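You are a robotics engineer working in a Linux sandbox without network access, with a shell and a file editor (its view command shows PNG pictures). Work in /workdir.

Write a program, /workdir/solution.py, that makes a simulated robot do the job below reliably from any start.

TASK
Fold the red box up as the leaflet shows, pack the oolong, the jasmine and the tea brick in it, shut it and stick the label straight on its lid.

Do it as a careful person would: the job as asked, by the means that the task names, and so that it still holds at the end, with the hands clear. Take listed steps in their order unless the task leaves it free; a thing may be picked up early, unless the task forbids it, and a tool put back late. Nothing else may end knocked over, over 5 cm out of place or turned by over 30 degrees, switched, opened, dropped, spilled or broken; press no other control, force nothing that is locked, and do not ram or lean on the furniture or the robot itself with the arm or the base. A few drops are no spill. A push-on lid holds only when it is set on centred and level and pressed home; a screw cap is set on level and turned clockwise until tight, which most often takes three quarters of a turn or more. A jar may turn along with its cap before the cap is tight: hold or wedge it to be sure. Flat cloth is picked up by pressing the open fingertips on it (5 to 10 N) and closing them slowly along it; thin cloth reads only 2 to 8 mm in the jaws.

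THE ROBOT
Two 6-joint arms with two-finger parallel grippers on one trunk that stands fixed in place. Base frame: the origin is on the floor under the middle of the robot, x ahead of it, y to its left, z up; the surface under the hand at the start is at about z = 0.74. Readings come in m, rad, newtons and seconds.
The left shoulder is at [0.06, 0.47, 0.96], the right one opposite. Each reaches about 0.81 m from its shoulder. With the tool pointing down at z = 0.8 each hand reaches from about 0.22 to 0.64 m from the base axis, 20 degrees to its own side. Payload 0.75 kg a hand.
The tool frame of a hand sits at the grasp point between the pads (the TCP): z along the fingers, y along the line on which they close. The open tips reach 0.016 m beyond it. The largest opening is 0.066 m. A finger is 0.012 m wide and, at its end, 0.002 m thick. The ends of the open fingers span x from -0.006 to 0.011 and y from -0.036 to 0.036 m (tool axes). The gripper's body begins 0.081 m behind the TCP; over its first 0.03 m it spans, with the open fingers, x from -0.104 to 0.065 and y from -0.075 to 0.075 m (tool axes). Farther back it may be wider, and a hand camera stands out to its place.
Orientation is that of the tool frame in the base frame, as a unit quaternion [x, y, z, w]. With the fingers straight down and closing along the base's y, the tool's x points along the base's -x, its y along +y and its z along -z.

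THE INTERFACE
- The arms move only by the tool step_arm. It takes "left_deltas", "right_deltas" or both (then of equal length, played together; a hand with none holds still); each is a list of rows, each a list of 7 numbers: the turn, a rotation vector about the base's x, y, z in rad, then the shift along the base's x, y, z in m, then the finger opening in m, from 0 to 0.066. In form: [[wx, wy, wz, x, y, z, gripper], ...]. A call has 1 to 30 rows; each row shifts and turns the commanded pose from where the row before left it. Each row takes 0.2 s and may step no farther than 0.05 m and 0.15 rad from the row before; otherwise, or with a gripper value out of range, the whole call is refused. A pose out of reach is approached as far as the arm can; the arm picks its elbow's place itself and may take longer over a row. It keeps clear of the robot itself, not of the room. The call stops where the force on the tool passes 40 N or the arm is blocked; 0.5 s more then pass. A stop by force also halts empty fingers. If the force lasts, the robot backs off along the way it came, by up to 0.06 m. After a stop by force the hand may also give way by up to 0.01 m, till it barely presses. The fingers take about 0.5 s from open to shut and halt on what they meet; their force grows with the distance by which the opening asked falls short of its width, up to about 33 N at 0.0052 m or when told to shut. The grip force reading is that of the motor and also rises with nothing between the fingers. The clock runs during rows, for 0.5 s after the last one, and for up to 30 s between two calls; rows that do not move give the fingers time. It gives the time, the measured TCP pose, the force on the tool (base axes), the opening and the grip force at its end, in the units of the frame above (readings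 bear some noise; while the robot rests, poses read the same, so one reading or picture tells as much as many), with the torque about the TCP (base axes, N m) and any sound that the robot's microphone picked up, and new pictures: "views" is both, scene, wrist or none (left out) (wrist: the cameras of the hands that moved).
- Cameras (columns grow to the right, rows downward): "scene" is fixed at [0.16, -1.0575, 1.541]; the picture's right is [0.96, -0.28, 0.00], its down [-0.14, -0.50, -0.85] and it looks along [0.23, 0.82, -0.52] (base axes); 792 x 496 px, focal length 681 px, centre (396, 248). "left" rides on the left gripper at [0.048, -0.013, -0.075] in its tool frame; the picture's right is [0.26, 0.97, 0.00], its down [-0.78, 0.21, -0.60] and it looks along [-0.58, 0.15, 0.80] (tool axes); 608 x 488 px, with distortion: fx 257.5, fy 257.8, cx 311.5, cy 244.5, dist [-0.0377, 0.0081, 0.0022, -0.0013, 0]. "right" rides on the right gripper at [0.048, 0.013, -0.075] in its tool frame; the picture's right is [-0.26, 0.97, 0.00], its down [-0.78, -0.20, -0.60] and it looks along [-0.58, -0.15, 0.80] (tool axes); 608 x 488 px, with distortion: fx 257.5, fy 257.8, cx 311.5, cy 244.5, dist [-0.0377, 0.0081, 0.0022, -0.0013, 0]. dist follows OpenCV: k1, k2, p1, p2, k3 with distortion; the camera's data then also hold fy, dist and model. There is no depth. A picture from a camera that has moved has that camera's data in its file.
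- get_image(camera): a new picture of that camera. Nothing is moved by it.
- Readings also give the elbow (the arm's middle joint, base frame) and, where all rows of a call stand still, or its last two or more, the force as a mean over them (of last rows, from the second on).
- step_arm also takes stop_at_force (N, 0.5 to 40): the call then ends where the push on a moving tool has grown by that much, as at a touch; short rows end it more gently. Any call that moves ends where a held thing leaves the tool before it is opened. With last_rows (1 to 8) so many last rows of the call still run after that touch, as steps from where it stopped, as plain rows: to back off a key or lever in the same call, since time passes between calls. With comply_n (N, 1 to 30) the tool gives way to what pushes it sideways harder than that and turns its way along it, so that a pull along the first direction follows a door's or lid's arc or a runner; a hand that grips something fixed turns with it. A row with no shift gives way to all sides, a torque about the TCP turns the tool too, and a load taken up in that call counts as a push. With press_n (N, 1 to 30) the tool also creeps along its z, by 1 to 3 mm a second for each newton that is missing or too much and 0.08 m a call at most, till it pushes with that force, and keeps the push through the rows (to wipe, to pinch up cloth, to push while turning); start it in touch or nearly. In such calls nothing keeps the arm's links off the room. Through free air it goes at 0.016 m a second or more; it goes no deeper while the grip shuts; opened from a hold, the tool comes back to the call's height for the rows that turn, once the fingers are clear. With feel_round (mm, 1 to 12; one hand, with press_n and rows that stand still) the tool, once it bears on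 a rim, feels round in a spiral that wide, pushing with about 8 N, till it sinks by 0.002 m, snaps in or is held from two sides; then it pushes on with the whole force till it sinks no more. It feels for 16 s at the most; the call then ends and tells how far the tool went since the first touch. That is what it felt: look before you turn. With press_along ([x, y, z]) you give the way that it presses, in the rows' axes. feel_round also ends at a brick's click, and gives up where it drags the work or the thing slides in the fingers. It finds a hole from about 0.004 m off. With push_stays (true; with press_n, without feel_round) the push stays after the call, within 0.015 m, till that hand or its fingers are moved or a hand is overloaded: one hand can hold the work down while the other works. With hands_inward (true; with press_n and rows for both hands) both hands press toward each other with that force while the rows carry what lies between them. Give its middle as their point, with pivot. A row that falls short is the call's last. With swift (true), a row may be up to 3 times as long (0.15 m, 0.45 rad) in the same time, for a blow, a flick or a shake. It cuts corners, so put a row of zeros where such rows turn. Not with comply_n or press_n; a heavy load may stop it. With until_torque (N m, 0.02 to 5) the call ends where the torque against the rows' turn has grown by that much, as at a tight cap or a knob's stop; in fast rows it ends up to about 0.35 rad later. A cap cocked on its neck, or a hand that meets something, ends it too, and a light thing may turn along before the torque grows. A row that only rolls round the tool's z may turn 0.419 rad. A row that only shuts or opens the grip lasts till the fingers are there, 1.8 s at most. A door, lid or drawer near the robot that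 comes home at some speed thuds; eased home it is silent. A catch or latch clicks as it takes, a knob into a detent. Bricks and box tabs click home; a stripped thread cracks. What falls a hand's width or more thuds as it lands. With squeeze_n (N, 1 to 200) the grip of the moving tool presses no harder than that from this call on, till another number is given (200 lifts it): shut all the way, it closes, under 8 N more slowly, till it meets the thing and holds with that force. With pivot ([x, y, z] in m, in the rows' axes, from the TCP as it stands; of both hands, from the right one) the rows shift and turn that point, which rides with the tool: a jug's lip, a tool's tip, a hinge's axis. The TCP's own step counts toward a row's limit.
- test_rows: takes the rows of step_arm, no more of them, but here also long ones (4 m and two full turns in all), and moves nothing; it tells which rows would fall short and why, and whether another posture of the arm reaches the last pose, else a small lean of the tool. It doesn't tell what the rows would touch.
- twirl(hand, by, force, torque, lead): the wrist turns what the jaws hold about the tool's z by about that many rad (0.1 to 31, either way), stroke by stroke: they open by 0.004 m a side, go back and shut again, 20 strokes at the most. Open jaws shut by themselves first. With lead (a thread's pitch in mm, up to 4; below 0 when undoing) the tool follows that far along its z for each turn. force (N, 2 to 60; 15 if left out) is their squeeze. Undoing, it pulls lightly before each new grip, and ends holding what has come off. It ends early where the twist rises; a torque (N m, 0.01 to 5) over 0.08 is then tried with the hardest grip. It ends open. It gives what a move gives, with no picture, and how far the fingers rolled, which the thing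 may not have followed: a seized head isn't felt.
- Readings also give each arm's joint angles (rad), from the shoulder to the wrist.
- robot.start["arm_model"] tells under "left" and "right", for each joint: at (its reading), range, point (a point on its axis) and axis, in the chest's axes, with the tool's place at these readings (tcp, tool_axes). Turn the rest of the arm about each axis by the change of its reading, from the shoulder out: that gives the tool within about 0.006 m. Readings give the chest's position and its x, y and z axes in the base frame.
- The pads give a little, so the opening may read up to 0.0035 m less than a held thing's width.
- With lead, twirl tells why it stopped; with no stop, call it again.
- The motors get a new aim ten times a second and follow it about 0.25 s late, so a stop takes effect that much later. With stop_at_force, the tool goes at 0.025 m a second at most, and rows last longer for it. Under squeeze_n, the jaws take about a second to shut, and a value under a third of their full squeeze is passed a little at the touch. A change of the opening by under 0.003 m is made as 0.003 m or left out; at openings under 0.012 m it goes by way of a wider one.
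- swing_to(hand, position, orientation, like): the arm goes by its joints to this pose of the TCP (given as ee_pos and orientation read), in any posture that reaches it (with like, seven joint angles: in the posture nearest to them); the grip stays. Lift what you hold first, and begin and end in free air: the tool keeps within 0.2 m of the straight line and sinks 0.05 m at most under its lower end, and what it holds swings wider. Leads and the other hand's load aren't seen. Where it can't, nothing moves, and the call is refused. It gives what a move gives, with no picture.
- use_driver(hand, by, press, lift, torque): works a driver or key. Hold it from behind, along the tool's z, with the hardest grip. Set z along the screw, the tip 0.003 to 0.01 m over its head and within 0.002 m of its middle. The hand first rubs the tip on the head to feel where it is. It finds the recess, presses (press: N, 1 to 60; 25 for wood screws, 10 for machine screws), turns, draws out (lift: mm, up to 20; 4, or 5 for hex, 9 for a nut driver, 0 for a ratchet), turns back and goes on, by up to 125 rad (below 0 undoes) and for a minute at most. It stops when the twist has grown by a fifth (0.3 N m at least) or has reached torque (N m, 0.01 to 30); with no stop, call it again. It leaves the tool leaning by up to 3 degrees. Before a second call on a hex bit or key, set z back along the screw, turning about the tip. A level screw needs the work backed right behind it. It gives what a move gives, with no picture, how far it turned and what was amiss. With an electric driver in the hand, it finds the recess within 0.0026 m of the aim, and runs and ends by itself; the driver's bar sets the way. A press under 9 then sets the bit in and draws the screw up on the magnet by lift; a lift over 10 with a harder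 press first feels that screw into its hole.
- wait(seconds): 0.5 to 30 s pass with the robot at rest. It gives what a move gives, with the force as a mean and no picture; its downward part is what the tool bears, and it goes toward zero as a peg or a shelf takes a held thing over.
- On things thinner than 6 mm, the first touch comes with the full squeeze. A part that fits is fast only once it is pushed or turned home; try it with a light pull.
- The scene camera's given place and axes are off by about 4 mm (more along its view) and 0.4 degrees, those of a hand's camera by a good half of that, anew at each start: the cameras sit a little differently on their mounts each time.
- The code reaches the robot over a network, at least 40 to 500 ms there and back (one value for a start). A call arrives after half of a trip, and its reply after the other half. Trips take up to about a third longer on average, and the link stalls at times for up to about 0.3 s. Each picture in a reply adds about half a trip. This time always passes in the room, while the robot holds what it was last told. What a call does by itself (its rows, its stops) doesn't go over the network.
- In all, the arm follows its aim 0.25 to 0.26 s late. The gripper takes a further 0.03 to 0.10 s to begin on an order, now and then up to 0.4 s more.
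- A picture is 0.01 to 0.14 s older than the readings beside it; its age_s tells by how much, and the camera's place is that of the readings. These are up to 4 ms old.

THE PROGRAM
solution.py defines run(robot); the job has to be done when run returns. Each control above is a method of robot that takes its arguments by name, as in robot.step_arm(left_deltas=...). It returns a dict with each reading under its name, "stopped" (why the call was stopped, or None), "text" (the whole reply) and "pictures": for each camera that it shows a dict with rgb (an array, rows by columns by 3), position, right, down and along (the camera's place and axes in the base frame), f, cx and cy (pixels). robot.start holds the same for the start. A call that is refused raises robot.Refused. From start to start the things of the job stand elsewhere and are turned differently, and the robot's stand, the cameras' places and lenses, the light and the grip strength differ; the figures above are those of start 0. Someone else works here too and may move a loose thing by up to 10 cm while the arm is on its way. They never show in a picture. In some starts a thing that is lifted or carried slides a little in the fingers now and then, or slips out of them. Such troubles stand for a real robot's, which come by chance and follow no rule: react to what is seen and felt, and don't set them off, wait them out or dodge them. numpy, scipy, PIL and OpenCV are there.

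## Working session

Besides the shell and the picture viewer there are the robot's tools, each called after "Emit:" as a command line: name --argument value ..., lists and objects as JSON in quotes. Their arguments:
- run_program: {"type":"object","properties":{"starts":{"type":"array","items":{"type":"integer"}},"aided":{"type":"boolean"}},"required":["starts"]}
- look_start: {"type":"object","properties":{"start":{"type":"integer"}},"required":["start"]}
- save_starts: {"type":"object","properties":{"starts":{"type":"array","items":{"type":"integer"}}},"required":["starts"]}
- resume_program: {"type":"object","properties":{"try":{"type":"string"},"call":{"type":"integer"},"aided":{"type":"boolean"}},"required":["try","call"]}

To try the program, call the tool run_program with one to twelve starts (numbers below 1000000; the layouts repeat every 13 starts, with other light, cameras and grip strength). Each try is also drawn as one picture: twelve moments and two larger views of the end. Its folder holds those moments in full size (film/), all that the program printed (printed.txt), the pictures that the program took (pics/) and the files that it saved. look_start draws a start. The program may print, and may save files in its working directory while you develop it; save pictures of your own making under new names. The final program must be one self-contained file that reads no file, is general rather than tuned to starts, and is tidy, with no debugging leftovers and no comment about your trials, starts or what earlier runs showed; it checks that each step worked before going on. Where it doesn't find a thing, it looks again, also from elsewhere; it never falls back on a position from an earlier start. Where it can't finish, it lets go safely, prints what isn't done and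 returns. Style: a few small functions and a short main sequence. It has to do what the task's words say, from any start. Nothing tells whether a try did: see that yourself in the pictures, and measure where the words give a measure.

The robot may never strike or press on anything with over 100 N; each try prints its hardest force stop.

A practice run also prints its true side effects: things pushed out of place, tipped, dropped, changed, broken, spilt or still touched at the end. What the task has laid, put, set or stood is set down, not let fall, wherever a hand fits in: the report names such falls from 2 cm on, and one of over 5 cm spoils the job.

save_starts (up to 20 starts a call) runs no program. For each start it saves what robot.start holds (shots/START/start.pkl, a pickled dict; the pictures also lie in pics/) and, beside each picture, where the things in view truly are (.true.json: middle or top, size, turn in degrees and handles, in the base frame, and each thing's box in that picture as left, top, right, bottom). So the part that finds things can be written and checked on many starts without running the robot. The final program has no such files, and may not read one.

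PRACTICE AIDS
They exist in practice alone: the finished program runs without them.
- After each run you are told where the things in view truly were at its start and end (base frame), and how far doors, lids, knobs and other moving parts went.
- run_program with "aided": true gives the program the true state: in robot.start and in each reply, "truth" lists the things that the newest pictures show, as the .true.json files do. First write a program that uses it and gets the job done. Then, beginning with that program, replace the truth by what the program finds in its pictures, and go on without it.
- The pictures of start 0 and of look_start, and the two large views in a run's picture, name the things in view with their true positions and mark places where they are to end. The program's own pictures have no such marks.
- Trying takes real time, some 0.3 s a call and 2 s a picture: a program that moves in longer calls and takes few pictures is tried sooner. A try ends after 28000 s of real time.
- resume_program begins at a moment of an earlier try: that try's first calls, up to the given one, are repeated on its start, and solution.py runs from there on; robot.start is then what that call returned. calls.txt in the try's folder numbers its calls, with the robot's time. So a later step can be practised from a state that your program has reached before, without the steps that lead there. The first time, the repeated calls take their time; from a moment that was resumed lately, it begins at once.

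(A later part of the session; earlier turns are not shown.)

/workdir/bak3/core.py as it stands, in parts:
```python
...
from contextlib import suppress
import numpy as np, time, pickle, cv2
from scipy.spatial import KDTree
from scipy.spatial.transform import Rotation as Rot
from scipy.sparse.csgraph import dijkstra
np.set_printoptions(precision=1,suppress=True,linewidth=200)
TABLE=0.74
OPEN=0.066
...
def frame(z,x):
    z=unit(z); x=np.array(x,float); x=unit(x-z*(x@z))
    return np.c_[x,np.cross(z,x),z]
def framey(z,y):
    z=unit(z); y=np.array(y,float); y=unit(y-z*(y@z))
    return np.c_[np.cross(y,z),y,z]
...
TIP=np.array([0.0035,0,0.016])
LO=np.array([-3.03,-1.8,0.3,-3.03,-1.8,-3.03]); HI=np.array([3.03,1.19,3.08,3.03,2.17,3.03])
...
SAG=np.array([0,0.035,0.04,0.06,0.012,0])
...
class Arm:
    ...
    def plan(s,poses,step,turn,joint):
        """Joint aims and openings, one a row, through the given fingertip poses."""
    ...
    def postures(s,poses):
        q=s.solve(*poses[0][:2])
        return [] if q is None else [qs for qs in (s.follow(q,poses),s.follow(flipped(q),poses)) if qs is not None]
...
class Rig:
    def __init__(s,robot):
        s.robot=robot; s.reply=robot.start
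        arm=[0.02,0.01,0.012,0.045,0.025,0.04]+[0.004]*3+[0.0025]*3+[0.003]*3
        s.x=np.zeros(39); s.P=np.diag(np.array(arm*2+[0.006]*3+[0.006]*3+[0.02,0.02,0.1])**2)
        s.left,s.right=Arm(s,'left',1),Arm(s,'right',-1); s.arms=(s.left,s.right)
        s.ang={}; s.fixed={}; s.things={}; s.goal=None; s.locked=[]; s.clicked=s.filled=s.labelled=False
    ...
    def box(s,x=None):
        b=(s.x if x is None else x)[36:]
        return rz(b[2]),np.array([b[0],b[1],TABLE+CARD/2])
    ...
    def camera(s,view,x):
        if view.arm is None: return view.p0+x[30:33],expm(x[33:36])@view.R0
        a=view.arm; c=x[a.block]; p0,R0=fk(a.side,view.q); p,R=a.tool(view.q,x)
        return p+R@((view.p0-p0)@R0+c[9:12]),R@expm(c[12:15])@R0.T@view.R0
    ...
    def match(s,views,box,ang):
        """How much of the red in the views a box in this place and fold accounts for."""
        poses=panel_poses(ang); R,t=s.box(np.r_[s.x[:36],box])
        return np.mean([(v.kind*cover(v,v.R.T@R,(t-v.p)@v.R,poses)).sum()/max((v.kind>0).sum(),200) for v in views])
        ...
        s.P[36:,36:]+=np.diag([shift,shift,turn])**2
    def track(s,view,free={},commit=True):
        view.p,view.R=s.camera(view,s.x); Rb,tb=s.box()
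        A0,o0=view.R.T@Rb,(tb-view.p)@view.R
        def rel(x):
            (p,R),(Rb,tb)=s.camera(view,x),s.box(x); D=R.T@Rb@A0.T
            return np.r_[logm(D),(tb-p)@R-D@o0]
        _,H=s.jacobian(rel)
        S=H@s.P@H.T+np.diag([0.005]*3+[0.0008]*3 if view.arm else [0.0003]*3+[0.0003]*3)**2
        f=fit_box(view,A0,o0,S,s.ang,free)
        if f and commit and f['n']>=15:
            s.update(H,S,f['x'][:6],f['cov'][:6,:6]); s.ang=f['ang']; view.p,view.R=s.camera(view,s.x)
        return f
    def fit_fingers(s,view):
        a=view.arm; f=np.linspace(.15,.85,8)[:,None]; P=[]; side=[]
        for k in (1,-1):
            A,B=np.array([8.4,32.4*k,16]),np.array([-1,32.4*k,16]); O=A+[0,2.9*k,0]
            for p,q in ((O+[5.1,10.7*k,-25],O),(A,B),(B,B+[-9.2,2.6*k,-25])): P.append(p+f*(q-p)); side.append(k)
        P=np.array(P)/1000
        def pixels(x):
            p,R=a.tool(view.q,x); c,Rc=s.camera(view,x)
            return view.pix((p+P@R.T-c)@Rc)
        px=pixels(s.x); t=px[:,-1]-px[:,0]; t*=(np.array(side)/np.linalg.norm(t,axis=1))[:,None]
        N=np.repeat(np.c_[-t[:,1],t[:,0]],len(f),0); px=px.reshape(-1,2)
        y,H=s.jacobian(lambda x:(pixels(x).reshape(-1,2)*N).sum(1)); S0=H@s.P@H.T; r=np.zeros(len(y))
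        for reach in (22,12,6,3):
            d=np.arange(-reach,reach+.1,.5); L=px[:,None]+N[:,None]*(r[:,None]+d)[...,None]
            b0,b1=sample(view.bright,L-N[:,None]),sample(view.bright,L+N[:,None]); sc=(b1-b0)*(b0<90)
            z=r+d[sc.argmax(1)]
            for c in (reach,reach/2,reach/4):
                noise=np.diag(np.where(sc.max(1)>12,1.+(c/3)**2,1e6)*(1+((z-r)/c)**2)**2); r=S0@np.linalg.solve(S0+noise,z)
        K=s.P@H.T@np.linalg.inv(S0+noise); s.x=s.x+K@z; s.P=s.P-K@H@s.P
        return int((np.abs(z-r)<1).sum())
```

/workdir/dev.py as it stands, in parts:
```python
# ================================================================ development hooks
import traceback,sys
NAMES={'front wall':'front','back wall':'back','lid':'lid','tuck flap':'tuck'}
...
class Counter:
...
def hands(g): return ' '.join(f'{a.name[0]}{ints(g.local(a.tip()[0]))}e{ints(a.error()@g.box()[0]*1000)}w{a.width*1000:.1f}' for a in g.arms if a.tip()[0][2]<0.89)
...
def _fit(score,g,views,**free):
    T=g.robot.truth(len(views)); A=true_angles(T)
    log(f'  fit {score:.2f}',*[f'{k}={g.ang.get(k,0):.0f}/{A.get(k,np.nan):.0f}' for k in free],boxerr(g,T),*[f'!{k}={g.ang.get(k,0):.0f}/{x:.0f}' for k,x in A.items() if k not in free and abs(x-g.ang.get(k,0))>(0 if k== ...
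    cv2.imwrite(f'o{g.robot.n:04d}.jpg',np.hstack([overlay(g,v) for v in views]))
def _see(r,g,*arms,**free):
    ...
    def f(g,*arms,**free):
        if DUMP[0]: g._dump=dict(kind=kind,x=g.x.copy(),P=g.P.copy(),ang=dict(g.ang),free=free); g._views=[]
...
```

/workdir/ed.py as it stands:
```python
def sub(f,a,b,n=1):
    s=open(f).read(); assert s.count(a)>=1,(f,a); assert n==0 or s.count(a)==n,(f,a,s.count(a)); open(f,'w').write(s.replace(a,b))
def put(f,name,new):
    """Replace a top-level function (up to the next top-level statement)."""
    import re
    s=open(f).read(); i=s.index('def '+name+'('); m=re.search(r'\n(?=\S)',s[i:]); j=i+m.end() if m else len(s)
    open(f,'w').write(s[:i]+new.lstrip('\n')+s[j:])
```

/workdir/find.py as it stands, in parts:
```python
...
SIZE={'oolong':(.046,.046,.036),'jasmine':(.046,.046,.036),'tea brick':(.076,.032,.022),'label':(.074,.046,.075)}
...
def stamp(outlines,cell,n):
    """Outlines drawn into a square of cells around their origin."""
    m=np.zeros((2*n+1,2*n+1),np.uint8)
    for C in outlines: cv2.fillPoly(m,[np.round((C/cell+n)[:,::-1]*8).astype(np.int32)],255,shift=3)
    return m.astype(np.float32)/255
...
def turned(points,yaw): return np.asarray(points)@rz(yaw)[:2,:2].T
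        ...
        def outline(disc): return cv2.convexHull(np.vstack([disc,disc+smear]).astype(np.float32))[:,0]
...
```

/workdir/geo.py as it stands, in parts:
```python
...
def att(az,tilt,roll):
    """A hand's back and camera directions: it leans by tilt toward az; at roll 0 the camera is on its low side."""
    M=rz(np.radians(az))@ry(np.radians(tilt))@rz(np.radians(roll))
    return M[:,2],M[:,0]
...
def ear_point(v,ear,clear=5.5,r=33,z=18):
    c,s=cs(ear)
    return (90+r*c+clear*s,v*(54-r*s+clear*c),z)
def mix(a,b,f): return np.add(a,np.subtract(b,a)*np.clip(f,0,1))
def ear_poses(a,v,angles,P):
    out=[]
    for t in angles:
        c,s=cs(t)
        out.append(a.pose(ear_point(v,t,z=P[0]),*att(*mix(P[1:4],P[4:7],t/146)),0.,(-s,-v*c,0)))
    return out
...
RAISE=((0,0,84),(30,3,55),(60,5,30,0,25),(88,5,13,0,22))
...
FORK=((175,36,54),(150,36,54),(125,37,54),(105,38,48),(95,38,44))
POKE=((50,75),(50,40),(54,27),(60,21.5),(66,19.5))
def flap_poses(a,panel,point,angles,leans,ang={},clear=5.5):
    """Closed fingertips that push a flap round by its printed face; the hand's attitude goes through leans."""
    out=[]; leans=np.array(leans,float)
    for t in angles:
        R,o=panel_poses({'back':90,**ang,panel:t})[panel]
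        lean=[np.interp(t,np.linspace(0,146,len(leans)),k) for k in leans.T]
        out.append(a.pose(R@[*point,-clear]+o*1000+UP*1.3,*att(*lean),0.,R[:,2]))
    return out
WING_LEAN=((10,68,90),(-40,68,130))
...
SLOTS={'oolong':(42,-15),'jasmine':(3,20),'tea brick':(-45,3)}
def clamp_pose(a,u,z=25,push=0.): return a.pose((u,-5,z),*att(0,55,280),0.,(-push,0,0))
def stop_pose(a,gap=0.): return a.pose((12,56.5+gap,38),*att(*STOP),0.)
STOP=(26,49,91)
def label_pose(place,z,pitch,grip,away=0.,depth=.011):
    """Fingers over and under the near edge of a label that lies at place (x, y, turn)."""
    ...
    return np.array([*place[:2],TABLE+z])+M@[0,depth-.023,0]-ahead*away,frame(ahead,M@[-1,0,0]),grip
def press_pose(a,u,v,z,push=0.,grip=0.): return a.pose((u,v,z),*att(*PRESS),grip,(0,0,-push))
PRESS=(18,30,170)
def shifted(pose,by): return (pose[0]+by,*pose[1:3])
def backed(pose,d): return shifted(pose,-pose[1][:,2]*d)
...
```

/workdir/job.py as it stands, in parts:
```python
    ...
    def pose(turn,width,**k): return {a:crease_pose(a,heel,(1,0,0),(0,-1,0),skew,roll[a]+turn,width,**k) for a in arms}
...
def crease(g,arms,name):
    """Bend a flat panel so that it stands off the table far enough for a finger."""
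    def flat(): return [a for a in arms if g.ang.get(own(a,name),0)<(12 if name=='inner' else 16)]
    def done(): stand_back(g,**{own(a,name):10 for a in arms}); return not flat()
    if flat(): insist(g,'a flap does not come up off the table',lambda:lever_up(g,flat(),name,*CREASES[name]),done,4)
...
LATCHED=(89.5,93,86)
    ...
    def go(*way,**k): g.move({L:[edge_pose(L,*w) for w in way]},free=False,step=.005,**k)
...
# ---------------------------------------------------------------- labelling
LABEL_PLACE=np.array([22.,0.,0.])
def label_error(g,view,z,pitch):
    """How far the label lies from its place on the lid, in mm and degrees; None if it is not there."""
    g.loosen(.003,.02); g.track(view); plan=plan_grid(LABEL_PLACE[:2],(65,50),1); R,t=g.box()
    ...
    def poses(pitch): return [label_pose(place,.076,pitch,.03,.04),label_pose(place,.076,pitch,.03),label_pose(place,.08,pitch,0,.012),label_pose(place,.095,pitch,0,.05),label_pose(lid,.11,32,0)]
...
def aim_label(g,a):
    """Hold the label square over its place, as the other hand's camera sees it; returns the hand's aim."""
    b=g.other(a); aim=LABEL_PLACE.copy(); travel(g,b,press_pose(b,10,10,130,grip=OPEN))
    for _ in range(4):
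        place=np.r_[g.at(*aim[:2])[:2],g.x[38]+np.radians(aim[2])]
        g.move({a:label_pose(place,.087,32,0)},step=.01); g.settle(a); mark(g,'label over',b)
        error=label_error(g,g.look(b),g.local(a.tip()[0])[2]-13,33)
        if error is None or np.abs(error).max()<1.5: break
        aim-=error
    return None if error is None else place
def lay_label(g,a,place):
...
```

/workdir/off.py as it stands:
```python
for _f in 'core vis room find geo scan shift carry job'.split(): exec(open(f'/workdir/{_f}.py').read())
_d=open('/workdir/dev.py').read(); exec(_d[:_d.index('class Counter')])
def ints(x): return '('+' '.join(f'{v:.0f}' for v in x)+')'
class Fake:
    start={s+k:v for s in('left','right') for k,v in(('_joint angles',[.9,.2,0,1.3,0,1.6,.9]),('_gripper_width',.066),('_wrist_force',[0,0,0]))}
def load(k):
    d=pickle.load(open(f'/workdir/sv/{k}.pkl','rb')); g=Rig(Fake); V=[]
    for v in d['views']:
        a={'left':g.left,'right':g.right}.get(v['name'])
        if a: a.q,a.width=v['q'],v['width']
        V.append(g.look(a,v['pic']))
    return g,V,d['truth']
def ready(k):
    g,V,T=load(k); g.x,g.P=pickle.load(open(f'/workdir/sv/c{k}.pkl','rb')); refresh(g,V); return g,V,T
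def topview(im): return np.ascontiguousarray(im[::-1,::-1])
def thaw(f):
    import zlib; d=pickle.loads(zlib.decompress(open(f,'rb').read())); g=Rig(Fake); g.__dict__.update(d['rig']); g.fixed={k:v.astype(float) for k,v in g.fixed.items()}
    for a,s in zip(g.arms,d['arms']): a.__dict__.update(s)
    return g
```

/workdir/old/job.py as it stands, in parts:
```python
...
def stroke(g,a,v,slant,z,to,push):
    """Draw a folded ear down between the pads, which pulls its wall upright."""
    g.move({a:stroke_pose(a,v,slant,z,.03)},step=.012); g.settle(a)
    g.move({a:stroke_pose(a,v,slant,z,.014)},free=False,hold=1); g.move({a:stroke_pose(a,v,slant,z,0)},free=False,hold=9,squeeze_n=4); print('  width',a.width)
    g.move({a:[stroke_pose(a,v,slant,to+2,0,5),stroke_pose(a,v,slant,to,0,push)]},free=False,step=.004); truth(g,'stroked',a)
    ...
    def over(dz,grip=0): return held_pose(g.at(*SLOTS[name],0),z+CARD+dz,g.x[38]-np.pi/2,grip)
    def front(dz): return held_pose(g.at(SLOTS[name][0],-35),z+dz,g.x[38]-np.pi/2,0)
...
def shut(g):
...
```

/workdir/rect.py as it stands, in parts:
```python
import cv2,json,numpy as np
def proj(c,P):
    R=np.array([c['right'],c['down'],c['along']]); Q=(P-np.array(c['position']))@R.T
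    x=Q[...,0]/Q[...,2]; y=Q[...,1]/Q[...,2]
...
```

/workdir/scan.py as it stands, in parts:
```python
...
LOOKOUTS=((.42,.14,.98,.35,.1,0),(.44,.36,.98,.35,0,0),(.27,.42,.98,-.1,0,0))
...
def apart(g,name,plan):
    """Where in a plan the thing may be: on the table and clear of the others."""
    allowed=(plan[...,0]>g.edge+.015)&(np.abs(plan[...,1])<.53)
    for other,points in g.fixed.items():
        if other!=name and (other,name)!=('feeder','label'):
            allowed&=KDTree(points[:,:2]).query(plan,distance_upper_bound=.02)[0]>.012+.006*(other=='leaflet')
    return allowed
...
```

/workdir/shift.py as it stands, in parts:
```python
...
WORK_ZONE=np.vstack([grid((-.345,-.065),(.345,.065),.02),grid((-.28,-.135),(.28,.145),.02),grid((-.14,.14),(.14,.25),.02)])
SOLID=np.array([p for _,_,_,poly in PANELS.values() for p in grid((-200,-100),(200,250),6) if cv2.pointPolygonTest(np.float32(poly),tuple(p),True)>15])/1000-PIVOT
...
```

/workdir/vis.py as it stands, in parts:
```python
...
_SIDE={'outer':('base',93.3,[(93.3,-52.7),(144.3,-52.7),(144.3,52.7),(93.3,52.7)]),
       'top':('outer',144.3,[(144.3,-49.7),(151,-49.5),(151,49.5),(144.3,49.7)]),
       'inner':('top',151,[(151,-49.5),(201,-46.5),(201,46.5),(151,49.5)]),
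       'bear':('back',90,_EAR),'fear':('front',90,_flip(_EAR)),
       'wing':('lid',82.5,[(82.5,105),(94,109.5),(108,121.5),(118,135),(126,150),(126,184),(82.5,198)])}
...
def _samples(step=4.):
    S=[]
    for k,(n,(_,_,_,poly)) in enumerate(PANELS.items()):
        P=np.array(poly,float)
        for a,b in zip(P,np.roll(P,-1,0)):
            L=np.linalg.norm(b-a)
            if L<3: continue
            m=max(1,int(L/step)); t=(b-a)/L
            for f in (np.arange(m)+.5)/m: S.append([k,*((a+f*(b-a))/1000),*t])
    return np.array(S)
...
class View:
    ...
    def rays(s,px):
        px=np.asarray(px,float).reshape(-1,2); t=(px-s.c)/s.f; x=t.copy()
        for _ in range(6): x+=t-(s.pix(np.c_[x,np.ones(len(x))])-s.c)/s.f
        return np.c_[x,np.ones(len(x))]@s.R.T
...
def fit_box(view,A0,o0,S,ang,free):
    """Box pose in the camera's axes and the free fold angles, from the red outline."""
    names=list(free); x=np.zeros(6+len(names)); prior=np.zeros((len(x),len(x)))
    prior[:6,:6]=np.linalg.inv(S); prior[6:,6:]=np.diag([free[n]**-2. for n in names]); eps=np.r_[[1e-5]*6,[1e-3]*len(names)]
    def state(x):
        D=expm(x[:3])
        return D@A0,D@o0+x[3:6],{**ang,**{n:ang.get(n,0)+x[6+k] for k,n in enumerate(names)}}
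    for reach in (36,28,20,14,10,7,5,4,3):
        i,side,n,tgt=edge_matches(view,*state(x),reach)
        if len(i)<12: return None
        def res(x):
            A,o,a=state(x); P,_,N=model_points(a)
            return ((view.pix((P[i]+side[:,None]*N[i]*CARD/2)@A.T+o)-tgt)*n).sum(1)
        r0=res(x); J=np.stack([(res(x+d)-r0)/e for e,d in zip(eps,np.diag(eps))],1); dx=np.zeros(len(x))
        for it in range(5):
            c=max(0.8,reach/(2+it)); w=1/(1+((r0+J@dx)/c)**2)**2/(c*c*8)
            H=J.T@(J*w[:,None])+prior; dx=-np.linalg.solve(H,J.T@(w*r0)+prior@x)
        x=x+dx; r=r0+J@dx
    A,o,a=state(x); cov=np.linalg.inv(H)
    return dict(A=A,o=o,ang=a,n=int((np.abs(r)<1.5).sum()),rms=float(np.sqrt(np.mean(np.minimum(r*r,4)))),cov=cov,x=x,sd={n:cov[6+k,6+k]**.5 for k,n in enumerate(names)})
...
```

```bash
cd /workdir; python3 - <<'E'
exec(open('ed.py').read())
import re
sub('core.py',"import numpy as np, time, pickle, cv2\n","import cv2\nimport numpy as np\n")
sub('core.py',"np.set_printoptions(precision=1,suppress=True,linewidth=200)\n","")
s=open('core.py').read(); s=re.sub(r"def framey.*?\n(?=class Failed)","",s,flags=re.S); open('core.py','w').write(s)
sub('core.py',"s.robot=robot; s.reply=robot.start","s.robot=robot")
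sub('core.py',"def track(s,view,free={},commit=True):","def track(s,view,free={}):")
sub('core.py',"""        f=fit_box(view,A0,o0,S,s.ang,free)
        if f and commit and f['n']>=15:
            s.update(H,S,f['x'][:6],f['cov'][:6,:6]); s.ang=f['ang']; view.p,view.R=s.camera(view,s.x)
        return f
""","""        if found:=fit_box(view,A0,o0,S,s.ang,free):
            change,spread,s.ang=found
            s.update(H,S,change,spread); view.p,view.R=s.camera(view,s.x)
""")
sub('core.py',"        return int((np.abs(z-r)<1).sum())\n","")
s=open('vis.py').read()
s=re.sub(r"    def rays.*?\n(?=def sample)","",s,flags=re.S)
s=re.sub(r"    A,o,a=state\(x\); cov=np.linalg.inv\(H\)\n.*?\n(?=def _corners)","    return (x[:6],np.linalg.inv(H)[:6,:6],state(x)[2]) if (np.abs(r)<1.5).sum()>=15 else None\n",s,flags=re.S)
s=s.replace('"""Box pose in the camera\'s axes and the free fold angles, from the red outline."""','"""From the red outline: the change of the box\'s pose in the camera\'s axes, its covariance and the folds; or None."""')
s=re.sub(r"for _n,\(_p,_u,_poly\) in _SIDE.items\(\):\n.*?\n(?=def panel_poses)","PANELS|={name+hand:(parent+hand if parent in _SIDE else parent,(sign*u,0),(0,-sign,0),poly if sign>0 else _mirror(poly)) for name,(parent,u,poly) in _SIDE.items() for sign,hand in ((1,'R'),(-1,'L'))}\n",s,flags=re.S)
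s=s.replace("for k,(n,(_,_,_,poly)) in enumerate(PANELS.items()):","for k,(_,_,_,poly) in enumerate(PANELS.values()):")
open('vis.py','w').write(s)
sub('geo.py',"def flap_poses(a,panel,point,angles,leans,ang={},clear=5.5):","def flap_poses(a,panel,point,angles,leans,clear=5.5):")
sub('geo.py',"{'back':90,**ang,panel:t}","{'back':90,panel:t}")
sub('geo.py',"def ear_poses(a,v,angles,P):","def ear_poses(a,v,angles,lean):")
sub('geo.py',"ear_point(v,t,z=P[0]),*att(*mix(P[1:4],P[4:7],t/146))","ear_point(v,t,z=lean[0]),*att(*mix(lean[1:4],lean[4:7],t/146))")
sub('geo.py',"def stop_pose(a,gap=0.): return a.pose((12,56.5+gap,38),*att(*STOP),0.)\nSTOP=(26,49,91)\n","def stop_pose(a,gap=0.): return a.pose((12,56.5+gap,38),*att(26,49,91),0.)\n")
sub('geo.py',"*att(*PRESS),grip,(0,0,-push))\nPRESS=(18,30,170)\n","*att(18,30,170),grip,(0,0,-push))\n")
s=open('geo.py').read(); open('geo.py','w').write('# ---------------------------------------------------------------- poses of the hands\n'+s)
sub('job.py',"LABEL_PLACE=np.array([22.,0.,0.])\n","LABEL_PLACE=np.array([22.,0.,0.])\nLABEL_LEAD=np.array([3.,3.,0.])\n")
sub('job.py',"aim=LABEL_PLACE.copy();","aim=LABEL_PLACE+LABEL_LEAD;")
sub('job.py',"""        if error is None or np.abs(error).max()<1.5: break
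        aim-=error
""","""        if error is None or np.abs(error-LABEL_LEAD).max()<1.5: break
        aim-=error-LABEL_LEAD
""")
s=open('dev.py').read(); open('dev.py','w').write(s.replace("import traceback,sys","import traceback,sys,time,pickle\nnp.set_printoptions(precision=1,suppress=True,linewidth=200)"))
s=open('off.py').read(); open('off.py','w').write('import pickle,time\n'+s)
E
cat > docs.py <<'E'
HEAD='''"""Fold the red mailer box, pack the tea in it, shut it and stick the label on its lid.

The hands' cameras find the things. The red outline of the box is matched with a model of its panels, which gives its
place, the angles of its folds and the errors of the arms' readings. Each step is checked by sight or by feel, and is
repeated if it has not worked. The main sequence is at the end of the file.

Places on the box are (u, v, w) in mm: u along its length, v toward the lid, w up. Arm.at, Arm.dir and Arm.pose mirror u
so that it points to that arm's own side. Folds are in degrees from flat. All else is in m, rad and N, in the base
frame. A pose is (point between the fingertips, tool axes, opening, push); the last two may be left out.
"""'''
DOC=dict(
rx='Rotation about x.',ry='Rotation about y.',rz='Rotation about z.',expm='The matrix of a rotation vector.',logm='The rotation vector of a matrix.',
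wrap='The same angle between -pi and pi.',unit='The direction of a vector.',frame='Tool axes with the given z and with x as near to the given one as can be.',
Failed='A step has not worked.',cs='Cosine and sine of an angle in degrees.',fk='Place and axes of the tool at the joint angles q.',
ik='The joint angles nearest to near that give the tool this place and these axes, or None.',_slab='Corners of the cross sections (z, x0, x1, y0, y1), given in mm.',
Arm="One arm: its readings, and the commands that make up for its soft joints.",
Rig="Both arms and what is known of the room.\n\n    The state x, with covariance P, holds the errors of each arm and its camera (15 numbers each) and of the scene camera\n    (6), then the x, y and turn of the box. ang holds its folds, things the places of the loose things, and fixed the\n    points to keep clear of.\n    ",
_mirror='An outline mirrored from right to left.',_sym='A whole outline from its right half.',_flip='An outline mirrored from back to front.',
panel_poses="Rotation and shift of each panel, in the box's axes, at the given folds.",_samples="Points along the panels' edges: panel number, place and direction.",
model_points="The edge points with their directions and their panels' normals, at the given folds.",View="A picture with its camera's place and lens.",
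sample='The values of an image at the given pixels.',silhouette="The pixels that the box covers, from its edge points Q and normals N in the camera's axes.",
edge_matches="For the points of the model's outline, the nearest red edge within reach pixels.",_corners='An outline in mm as closely spaced points in m.',
grid='Points that fill a block from lo to hi, at most step apart.',_sheet='Points that cover a panel.',hand_points='Points that fill a hand at the joint angles q.',
box_points='Points on the panels that stand up from the table.',obstacles='Points on all that this hand must not touch.',flipped='The same tool pose with the wrist turned over.',
turns_over='Whether the wrist passes its straight position between two postures.',plan_grid='The x and y of the cells of a plan.',ramp='0 at lo, rising to 1 at hi.',
slide='The mean of an image under a stamp, for each place of the stamp.',turned='Points in a plane, turned by yaw.',oblong='The corners of a rectangle along u.',
spot_blank='The score and place of the best match for the flat box.',ear_pose='The fingers on either face of the back (v = 1) or front (v = -1) ear.',
hold_pose='Fingertips that hold the base down.',ear_point='Where the fingertips push an ear of an upright wall.',mix='A share f of the way from a to b.',
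ear_poses='Closed fingertips that push an ear in through the given angles.',side_grip='The fingers on either face of the inner wall, r mm from its crease.',
lid_pose='The fingers on either face of the open lid.',rim_pose='The fingers on either face of the front wall.',tuck_grip='The fingers on either face of the folded tuck flap.',
clamp_pose='Closed fingertips outside a side wall.',stop_pose='Closed fingertips behind the back wall.',press_pose='Fingertips over the shut lid.',
shifted='A pose moved by a vector.',backed='A pose drawn back along the fingers.',raised='A pose moved up.',opened='A pose with another opening.',
homeward="From a place on the table to the arm's shoulder.",gaze_pose="A pose to look from; y and inward count toward the arm's own side and away from it.",
low_pose='The grip on an ear that lifts its wall off the table.',high_pose='The grip on an ear that bends its wall far over.',block='Points that fill a block standing at place.',
tour='Look from each of the stations with both hands.',refresh="Give the views the cameras' places as they are now known.",
find_thing='Look for a thing all over the table; says whether it was found.',survey='Find the box, the tea, the label and the leaflet, and choose the place to work at.',
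rest='Take the hands to where they are clear of the box and see it well.',locate='Look at the box and fit its place and the given folds.',centred="The place of the blank's middle, with its turn.",
footprint='The outline of the blank on the table.',clearance='The room around the blank in each of the states.',between='Closely spaced places, with turns, from a to b.',
pull_poses='From over the start of a track, and along it at height z.',misplaced='Whether the box is off its work place by more than shift (m) or turn (degrees).',
place_blank='Slide the flat box to the work place, stroke by stroke.',hand_for='The hand that reaches a thing best.',grip_height='How high over the table a thing is taken.',
nearest='For each point, how far the nearest of the others is, seen from above.',in_box='Whether a place lies within the box.',convey='Move on, if the tea is still between the fingers.',
park='Put a thing down outside the zone.',unpacked='The tea that still stands on the table.',pack='Carry a thing to its slot until it is seen to stand in the box.',
pack_tea='Pack the oolong, the jasmine and the tea brick.',own="The name of a panel on this arm's side.",pinch='Shut the fingers and check that the card is between them.',
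crease_flaps='Make the inner walls and the ears that serve as handles stand off the table.',hold='Press the base on the table.',let_go='Lift the fingertips off the base.',
wall_names="The back (v = 1) or front (v = -1) wall, and its ear on this arm's side.",raise_walls='Raise the front and the back wall.',
loose='The folds that can still spring back, to be measured along with the box.',release_rim='Let go of the front wall.',slide_open='Draw the empty box to the work place.',
fold_ear_pair="Push in both ears on this arm's side while the other hand holds the box.",fold_ears='Fold all four ears in.',release_lid='Let go of the lid.',
side_names="The three panels of the side wall on this arm's side.",side_angles='The folds of that side wall.',fold_side='Raise a side wall, roll it over the ears and latch it.',
fold_sides='Fold both side walls.',release_tuck='Let go of the tuck flap.',push_wing="Fold in the lid's wing on this arm's side.",press_lid='Tuck the lid in until it stays shut.',
shut_lid='Crease the lid and shut it.',bring_label='Fetch the label until it is seen over the lid.',stick_label='Stick the label on, then check it and the lid.',
run='Do the steps in their order; if one cannot be done, let go and say what is left.',
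read="Take this arm's readings from a reply.",tool='Place and axes of the tool at the readings q, corrected for their errors.',tip='The same for the point between the fingertips.',
solve='The readings at which the fingertips are at p with axes R, or None.',postures='The ways, with the wrist one way up or the other, in which the arm can follow the poses.',
resync='After a stop, take the place that was reached for the command.',learn="Correct the joints' friction and offset by how far a free move fell short.",
at="A place on the box, with u toward this arm's side.",dir='A direction in the same axes.',pose='A pose on the box, from the directions in which the back of the hand and its camera lie.',
error='How far the fingertips are from their aim.',other='The other arm.',settle='Nudge a free hand until it is within tol of its aim.',box='Axes and origin of the box.',
local='The u, v and w of a point.',camera="The corrected place and axes of a view's camera.",look="A new view from a hand's camera, or else from the scene camera.",
search='Climb to the best match; returns it with the place of the box and the free folds.',jacobian='The value of a function of the state, and its derivatives.',
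update='Kalman step for a quantity with prior covariance S that a fit has changed by dy and narrowed to C.',loosen='Allow for the box having been shifted and turned.',
track="Refine the state and the free folds by the box's outline in a view.",fit_fingers="Refine a hand camera's place by the edges of the open fingers in its view.",
smoothed='The picture without its grain.',hull='The pixels within the outline of some points.',pix="The pixels of points given in the camera's axes.",project='The pixels of points given in the base frame.',
push_tuck='Fold the tuck flap only so far that it keeps the spring with which it later holds the lid shut.')
NOTE=dict(
L1='Lengths of the upper arm, the forearm and the hand, and the offset of the elbow.',TIP='From the tool point to the fingertips.',LO='Joint limits.',
FINGER='The shape of a finger, which hides part of its own camera\'s view.',SAG="How far the arm's weight turns each joint, per m of lever, and each joint's stiffness in N m per rad.",
CARD='The thickness of the card.',_SIDE='The panels on the right: parent, u of the crease, outline. fear and bear are the front and the back ear.',
PANELS='For each panel: parent, a point on the crease, the axis of the crease, outline.',SIZE='Length, width and height of the top of each thing.',
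CATCH='Getting under an inner wall: u and z of the outer fingertip, opening.',RAISE='Raising a side wall by its inner wall: the three folds, opening, distance from the crease.',
EAR_LEAN="For the back and the front ear: height of the fingertips, the hand's attitude at first and at last.",FORK='Rolling a side wall over: u and z of the lower fingertip, opening.',
POKE='Reaching into the box: u and z of the fingertip.',WING_LEAN="The hand's attitude at first and at last.",SLOTS='Where each thing stands in the box.',
OVER='Bending a long wall over: its fold, and that of the ear by which it is held.',LOOKOUTS='Stations to look from, as gaze_pose takes them; the close ones count from the middle of the box.',
PIVOT="The middle of the blank, from that of its base.",WORK_ZONE='What the hands sweep while they fold.',SOLID='Places on the blank that are well away from its edges and slits.',
CREASES='For each panel that is levered up: a point on its edge, and the skew of the hand.',LATCHED='The folds of a latched side wall.',
LABEL_PLACE="The label's u, v and turn on the lid, as the leaflet shows it.",LABEL_LEAD='The held label is aimed ahead by as much as it shifts when it is laid flat and let go.')
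E
cat > build.py <<'E'
import ast,re,sys,io,tokenize
from docs import *
W=120; MODS='core vis room find geo scan shift carry job'.split(); MARKS='marks' in sys.argv
src=''.join(open(f+'.py').read() for f in MODS)
src=re.sub(r'^( *)# -+ (.*)$',r'\1"@@\2"',src,flags=re.M); assert '#' not in src
T=ast.parse(src)
class Strip(ast.NodeTransformer):
    def visit_Expr(s,n): return None if isinstance(n.value,ast.Call) and getattr(n.value.func,'id','')=='mark' else n
    def visit_FunctionDef(s,n): return None if n.name=='mark' else s.generic_visit(n)
if not MARKS: T=Strip().visit(T)
def rename(f,table):
    used={n.id for n in ast.walk(f) if isinstance(n,ast.Name)}|{n.arg for n in ast.walk(f) if isinstance(n,ast.arg)}
    for old,new in table.items():
        if old not in used: continue
        assert new not in used,(f.name,old,new)
        for n in ast.walk(f):
            if isinstance(n,ast.Name) and n.id==old: n.id=new
            if isinstance(n,ast.arg) and n.arg==old: n.arg=new
def tidy(f,method):
    t=ast.unparse(f); args=[a.arg for a in f.args.args]; table={}
    if method: table['s']='self'
    if args[:1]==['g'] or f.name=='run': table['g']='rig'
    if f.name not in ('rx','ry','rz','wrap','mix','between','follow','plan') and re.search(r"\ba\.(side|name|tip|pose|aim|q|dir|at|width|tool|block|error|resync|row|load)\b|for a in (g|s)\.arms|\((g, )?a[,)]|a = hand_for",t) and not re.search(r'for a(, b)? in (zip|range)|A, o, a|a, b = red|a = (px|np)',t): table['a']='arm'
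    if re.search(r'b = g\.other|(a, b|b, a) = g\.arms',t): table['b']='other'
    if 'L, R = g.arms' in t: table.update(L='left',R='right')
    if re.search(r'for v in views',t) and not re.search(r'\bview\b',t): table['v']='view'
    if f.name=='look': table.update(v='view')
    if f.name=='plan': table.update(g='grip',g0='grip0')
    if f.name=='row': table.update(g='grip')
    rename(f,table)
    if f.name in DOC and ast.get_docstring(f): f.body.pop(0)
    if f.name in DOC: f.body.insert(0,ast.Expr(ast.Constant(DOC[f.name])))
body=[]
for n in T.body:
    if isinstance(n,ast.FunctionDef): tidy(n,False)
    if isinstance(n,ast.ClassDef):
        for m in n.body:
            if isinstance(m,ast.FunctionDef): tidy(m,True)
        n.body=[ast.Expr(ast.Constant(DOC[n.name]))]+[m for m in n.body if not isinstance(m,ast.Pass)]
    if isinstance(n,ast.Assign) and (k:=ast.unparse(n.targets[0]).strip('(').split(',')[0]) in NOTE: body.append(ast.Expr(ast.Constant('@#'+NOTE.pop(k))))
    body.append(n)
assert not NOTE,NOTE
# ---- line wrapping
def tree(text):
    out=[[]]; end=0
    for m in re.finditer(r''' *(f?'(?:[^'\\]|\\.)*'|f?"(?:[^"\\]|\\.)*"|\d[\d.]*(?:e-?\d+)?|\w+|\*\*|//|[-+*/|&<>=!:]=|\S)''',text):
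        t=m[0]
        if t.strip() in '([{': out.append([t])
        elif t.strip() in ')]}': g=out.pop(); out[-1].append((g[0],g[1:],t))
        else: out[-1].append(t)
    return out[0]
def flat(x): return x if isinstance(x,str) else x[0]+flat(x[1])+x[2] if isinstance(x,tuple) else ''.join(map(flat,x))
def pieces(seq):
    comp=any(x==' for' for x in seq)
    for ops in ((' for',' if') if comp else (),(',',),(' if',' else'),(' or',),(' and',),(' <',' >'),(' |',),(' &',),(' +',' -'),(' *',' /',' @')):
        cuts=[i+(x==',') for i,x in enumerate(seq) if isinstance(x,str) and x in ops and 0<i<len(seq)-1 and (x==',' or flat(seq[i+1]).startswith(' '))]
        if comp and ops and ops[0]==' for': cuts=[i for i in cuts if i>=seq.index(' for')]
        if ops==(',',): cuts=[i for i in cuts if not any(x in(' lambda','lambda') for x in seq[:i]) or ':' in seq[max(j for j in range(i) if seq[j] in(' lambda','lambda')):i]]
        if cuts: return [seq[i:j] for i,j in zip([0]+cuts,cuts+[len(seq)])]
def lstrip(seq):
    x=seq[0]; return [x.lstrip() if isinstance(x,str) else (x[0].lstrip(),x[1],x[2]),*seq[1:]]
def cost(lines,col,tail):
    L=[col+len(lines[0])]+[len(l) for l in lines[1:]]; L[-1]+=tail
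    return 100*sum(max(0,k-W)>0 for k in L)+len(lines)+sum(max(0,len(l)-len(l.lstrip())-48)*.04 for l in lines[1:])
def layout(seq,col,tail,inside):
    if col+len(flat(seq))+tail<=W: return [flat(seq)]
    if inside and (P:=pieces(seq)):
        lines=['']; at=col; whole=True
        for k,p in enumerate(P):
            t=tail*(k==len(P)-1)
            if k and whole and at+len(flat(p))+t<=W: lines[-1]+=flat(p); at+=len(flat(p)); continue
            L=layout(lstrip(p),col,t,True); whole=len(L)==1
            if k: lines.append(' '*col+L[0])
            else: lines[0]=L[0]
            lines+=L[1:]; at=col+len(L[0])
        return lines
    options=[[flat(seq)]]
    for i,x in enumerate(seq):
        if isinstance(x,tuple) and len(flat(x))>14:
            head,rest=flat(seq[:i])+x[0],x[2]+flat(seq[i+1:]); L=layout(x[1],col+len(head),tail+len(rest),True); L[0]=head+L[0]; L[-1]+=rest; options.append(L)
    return min(options,key=lambda L:cost(L,col,tail))
def same(a,b):
    def d(t): return ast.dump(ast.parse(('if 0: pass\n'+t if t.startswith('elif') else t)+(' pass' if t.endswith(':') else '')))
    try: return d(a)==d(b)
    except SyntaxError: return False
def wrapped(line):
    pad=len(line)-len(line.lstrip()); t=line.strip()
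    if t.startswith('"""') or not t or not re.search(r'[(\[{]',t) and len(line)<=W: return [line]
    def clean(seq):
        out=[]
        for x in seq:
            if isinstance(x,tuple):
                x=(x[0],clean(x[1]),x[2])
                if x[0]=='(' and len(x[1])==1 and isinstance(x[1][0],tuple) and x[1][0][0]=='(' and ' for' in x[1][0][1]: x=x[1][0]
            out.append(x)
        return out
    try: seq=clean(tree(t))
    except IndexError: return [line]
    if not same(flat(seq),t): seq=tree(t)
    if flat(seq)!=t and not same(flat(seq),t): return [line]
    cut=1 if seq[0] in('return','if','elif','while') else next((i+1 for i,x in enumerate(seq) if x in(' =',' +=',' -=',' *=',' |=')),0)
    if cut and len(seq)==cut+1 and isinstance(seq[-1],tuple) and seq[-1][0]==' (' and same(bare:=flat(seq[:cut])+' '+flat(seq[-1][1]),t) and pad+len(bare)<=W: return [' '*pad+bare]
    options=[layout(seq,pad,0,False)]
    if cut and len(options[0][0])+pad>W or cut and len(options[0])>1:
        end=len(seq)-(seq[-1]==':'); L=layout([*seq[:cut],(' (',lstrip(seq[cut:end]),')'),*seq[end:]],pad,0,False)
        if same('\n'.join(L),t) and not (end==cut+1): options.insert(0,L)
    L=min(options,key=lambda L:cost(L,pad,0)); return [' '*pad+L[0],*L[1:]]
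def text(n):
    out=[]; lines=ast.unparse(ast.fix_missing_locations(n)).strip('\n').split('\n'); doc=False; depth=[]
    for l in lines:
        pad=len(l)-len(l.lstrip())
        if l.strip().startswith("'@@"): out+=['',' '*pad+'# '+'-'*20+' '+l.strip()[3:-1]]; continue
        if l.strip() and not doc:
            while depth and pad<=depth[-1]:
                depth.pop()
                if out[-1]: out.append('')
            if l.strip().startswith('def '): depth.append(pad)
        if not l.strip() and not doc and re.match(r' *def .*:$',out[-1]): continue
        out+=[l] if doc else wrapped(l); doc^=l.count('"""')%2==1
    return '\n'.join(out)
parts=[HEAD]; last='doc'
for n in body:
    c=n.value.value if isinstance(n,ast.Expr) and isinstance(n.value,ast.Constant) else ''
    kind='head' if c[:2]=='@@' else 'note' if c[:2]=='@#' else 'def' if isinstance(n,(ast.FunctionDef,ast.ClassDef)) else 'import' if isinstance(n,(ast.Import,ast.ImportFrom)) else 'const'
    t='# '+'-'*(W-24-len(c))+' '+c[2:] if kind=='head' else '# '+c[2:] if kind=='note' else text(n)
    gap=1 if last=='head' else 2 if 'def' in(kind,last) or kind=='head' else 1 if kind=='note' or last=='import' and (kind!='import' or t=='import cv2') else 0
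    parts.append('\n'*gap+t); last=kind
out='\n'.join(parts)+'\n'
def core(tree): return [ast.dump(n) for top in tree for n in [Quiet().visit(top)] if n]
class Quiet(ast.NodeTransformer):
    def visit_Expr(s,n): return None if isinstance(n.value,ast.Constant) else n
assert core(ast.parse(out).body)==core(body)
open('tidy.py' if MARKS else 'final.py','w').write(out)
print(out.count('\n'),'lines; long:',[(k+1,len(l)) for k,l in enumerate(out.split('\n')) if len(l)>W])
E
python3 build.py && python3 -c "import final" && sed -n '1,60p' final.py && grep -n "^def [a-z_]*(\(rig, \)\?a[,)]" final.py; grep -c '\bg\.' final.py; grep -n '\b[abs]\.[a-z]' final.py | cut -c1-140
```

```text
2805 lines; long: [(331, 121), (760, 121), (1058, 123), (2227, 122), (2420, 121), (2596, 122)]
"""Fold the red mailer box, pack the tea in it, shut it and stick the label on its lid.

The hands' cameras find the things. The red outline of the box is matched with a model of its panels, which gives its
place, the angles of its folds and the errors of the arms' readings. Each step is checked by sight or by feel, and is
repeated if it has not worked. The main sequence is at the end of the file.

Places on the box are (u, v, w) in mm: u along its length, v toward the lid, w up. Arm.at, Arm.dir and Arm.pose mirror u
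so that it points to that arm's own side. Folds are in degrees from flat. All else is in m, rad and N, in the base
frame. A pose is (point between the fingertips, tool axes, opening, push); the last two may be left out.
"""
import re
from contextlib import suppress

import cv2
import numpy as np
from scipy.spatial import KDTree
from scipy.spatial.transform import Rotation as Rot
from scipy.sparse.csgraph import dijkstra

TABLE = 0.74
OPEN = 0.066
UP = np.array([0, 0, 1.0])


def rx(a):
    """Rotation about x."""
    c, s = np.cos(a), np.sin(a)
    return np.array([[1, 0, 0], [0, c, -s], [0, s, c]])


def ry(a):
    """Rotation about y."""
    c, s = np.cos(a), np.sin(a)
    return np.array([[c, 0, s], [0, 1, 0], [-s, 0, c]])


def rz(a):
    """Rotation about z."""
    c, s = np.cos(a), np.sin(a)
    return np.array([[c, -s, 0], [s, c, 0], [0, 0, 1]])


def expm(w):
    """The matrix of a rotation vector."""
    return cv2.Rodrigues(np.asarray(w, float))[0]


def logm(R):
    """The rotation vector of a matrix."""
    return Rot.from_matrix(R).as_rotvec()


def wrap(a):
    """The same angle between -pi and pi."""
    return (a + np.pi) % (2 * np.pi) - np.pi


def unit(v):
    """The direction of a vector."""
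    v = np.asarray(v, float)
25:def rx(a):
31:def ry(a):
37:def rz(a):
53:def wrap(a):
1224:def mix(a, b, f):
1660:def between(a, b):
0
```

```bash
cd /workdir; for n in 331 760 1058 2227 2420 2596; do sed -n "${n}p" final.py; done; sed -n '/^def lever_up/,/^def crease(/p' final.py; tail -62 final.py
```

```text
    The state x, with covariance P, holds the errors of each arm and its camera (15 numbers each) and of the scene camera
    """From the red outline: the change of the box's pose in the camera's axes, its covariance and the folds; or None."""
    """How far each pixel is red, green, yellow, pale or wooden (0 to 255), judged against the wood in the same picture."""
    """Push a flap far round with closed fingertips. If they get within slack of the end, it keeps a good half of that."""
    """The other hand eases the inner wall upright; then the ridge is pressed down, which sinks the tab into its slot."""
    """With the other hand behind the box, bend the tuck flap in, lead it behind the front wall and press the lid down."""
def lever_up(rig, arms, name, edge, skew, span=56, angle=42):
    """Pin the card with one finger and roll the panel up by its edge with the other."""
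    heel = np.array(edge) - (span, 0)
    roll = {arm: -3.5 for arm in arms}
    wide = span + 4
    tight = (span - 8) / 1000

    def pose(turn, width, **k):
        return {arm: crease_pose(arm, heel, (1, 0, 0), (0, -1, 0), skew, roll[arm] + turn, width, **k) for arm in arms}

    def path(way, **k):
        rig.move({arm: [w[arm] for w in way] for arm in arms}, free=False, **k)

    if misplaced(rig, 0.02, 7):
        place_blank(rig)
    for arm in arms:
        travel(rig, arm, pose(0, wide, lift=60)[arm], [pose(k, wide)[arm] for k in (0, angle)])
    see(rig, *arms)
    rig.move(pose(0, wide, lift=22), step=0.015)
    see(rig, *arms)
    rig.move(pose(0, wide, lift=8), step=0.004)
    for arm in arms:
        rig.settle(arm)
    rig.move(pose(0, wide, lift=1, push=11), free=False)
    for _ in range(9):
        outer = [arm for arm in arms if arm.torque @ np.cross(UP, arm.dir(1, 0, 0)) < 0.25]
        if not outer:
            break
        for arm in outer:
            roll[arm] += 0.6
        rig.move(pose(0, wide, lift=1, push=11), free=False)
    path([pose(k, span, lift=1, push=11, grip=tight) for k in (0, 0, 0, 0, 0, 0.5, 1, 2, 4)], squeeze_n=6)
    path([pose(angle, span - 3, lift=1, push=11, grip=tight)], turn=0.06, squeeze_n=7, hold=3)
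    rig.dwell(6)
    path([pose(angle * 0.6, span - 2, lift=1, push=8, grip=tight)], turn=0.1)
    path([pose(angle * 0.6, wide, lift=k) for k in (2, 6, 30)], step=0.012, squeeze_n=200)
    rig.move(pose(0, wide, lift=60), step=0.02, turn=0.14)
    rig.ang.update({own(arm, name): 15 for arm in arms})


# For each panel that is levered up: a point on its edge, and the skew of the hand.
CREASES = {'inner': ((201, -25), 14), 'fear': ((138.5, -68), 12), 'bear': ((138.5, 72), 22)}


def crease(rig, arms, name):
        rig.move({arm: [press_pose(arm, u, v, 55), press_pose(arm, u, v, 64)]}, free=False)
    rig.move({arm: press_pose(arm, 10, 10, 130, grip=OPEN)}, free=False)


def bring_label(rig, arm):
    """Fetch the label until it is seen over the lid."""
    for _ in range(3):
        take_label(rig, arm)
        place = aim_label(rig, arm)
        if place is not None:
            return place
        rest(rig, *rig.arms)
    raise Failed('the label does not come off the feeder')


def stick_label(rig):
    """Stick the label on, then check it and the lid."""
    other, arm = rig.arms
    if not rig.labelled:
        centre_box(rig)
        lay_label(rig, arm, bring_label(rig, arm))
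    else:
        travel(rig, other, press_pose(other, 10, 10, 130), [press_pose(other, -18, 12, 64)])
    dab_label(rig, other)
    error = label_error(rig, rig.look(other), 51.5, 0)
    if not lid_shut(rig):
        press_lid(rig)
    if error is None or np.abs(error).max() > 9:
        raise Failed('the label is not straight in its place')


STEPS = (('finding the things', survey), ('placing the blank', place_blank), ('creasing the flaps', crease_flaps),
         ('raising the long walls', raise_walls), ('folding the ears in', fold_ears),
         ('rolling the side walls in', fold_sides), ('packing the tea', pack_tea),
         ('folding the flaps of the lid', fold_flaps), ('shutting the lid', shut_lid),
         ('sticking the label on', stick_label))


def persist(rig, step):
    """Do a step; if it fails, let go, look at the box afresh and take it up once more."""
    try:
        step(rig)
    except Failed:
        for arm in rig.arms:
            back_off(rig, arm)
        if rig.goal is not None:
            stand_back(rig)
        step(rig)


def run(robot):
    """Do the steps in their order; if one cannot be done, let go and say what is left."""
    rig = Rig(robot)
    for k, (what, step) in enumerate(STEPS):
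        try:
            persist(rig, step)
        except Failed as reason:
            for arm in rig.arms:
                back_off(rig, arm)
            print(f'Stopped while {what}: {reason}. Not done: ' + ', '.join(name for name, _ in STEPS[k:]))
            return
    print('The box is folded, packed, shut and labelled.')
```

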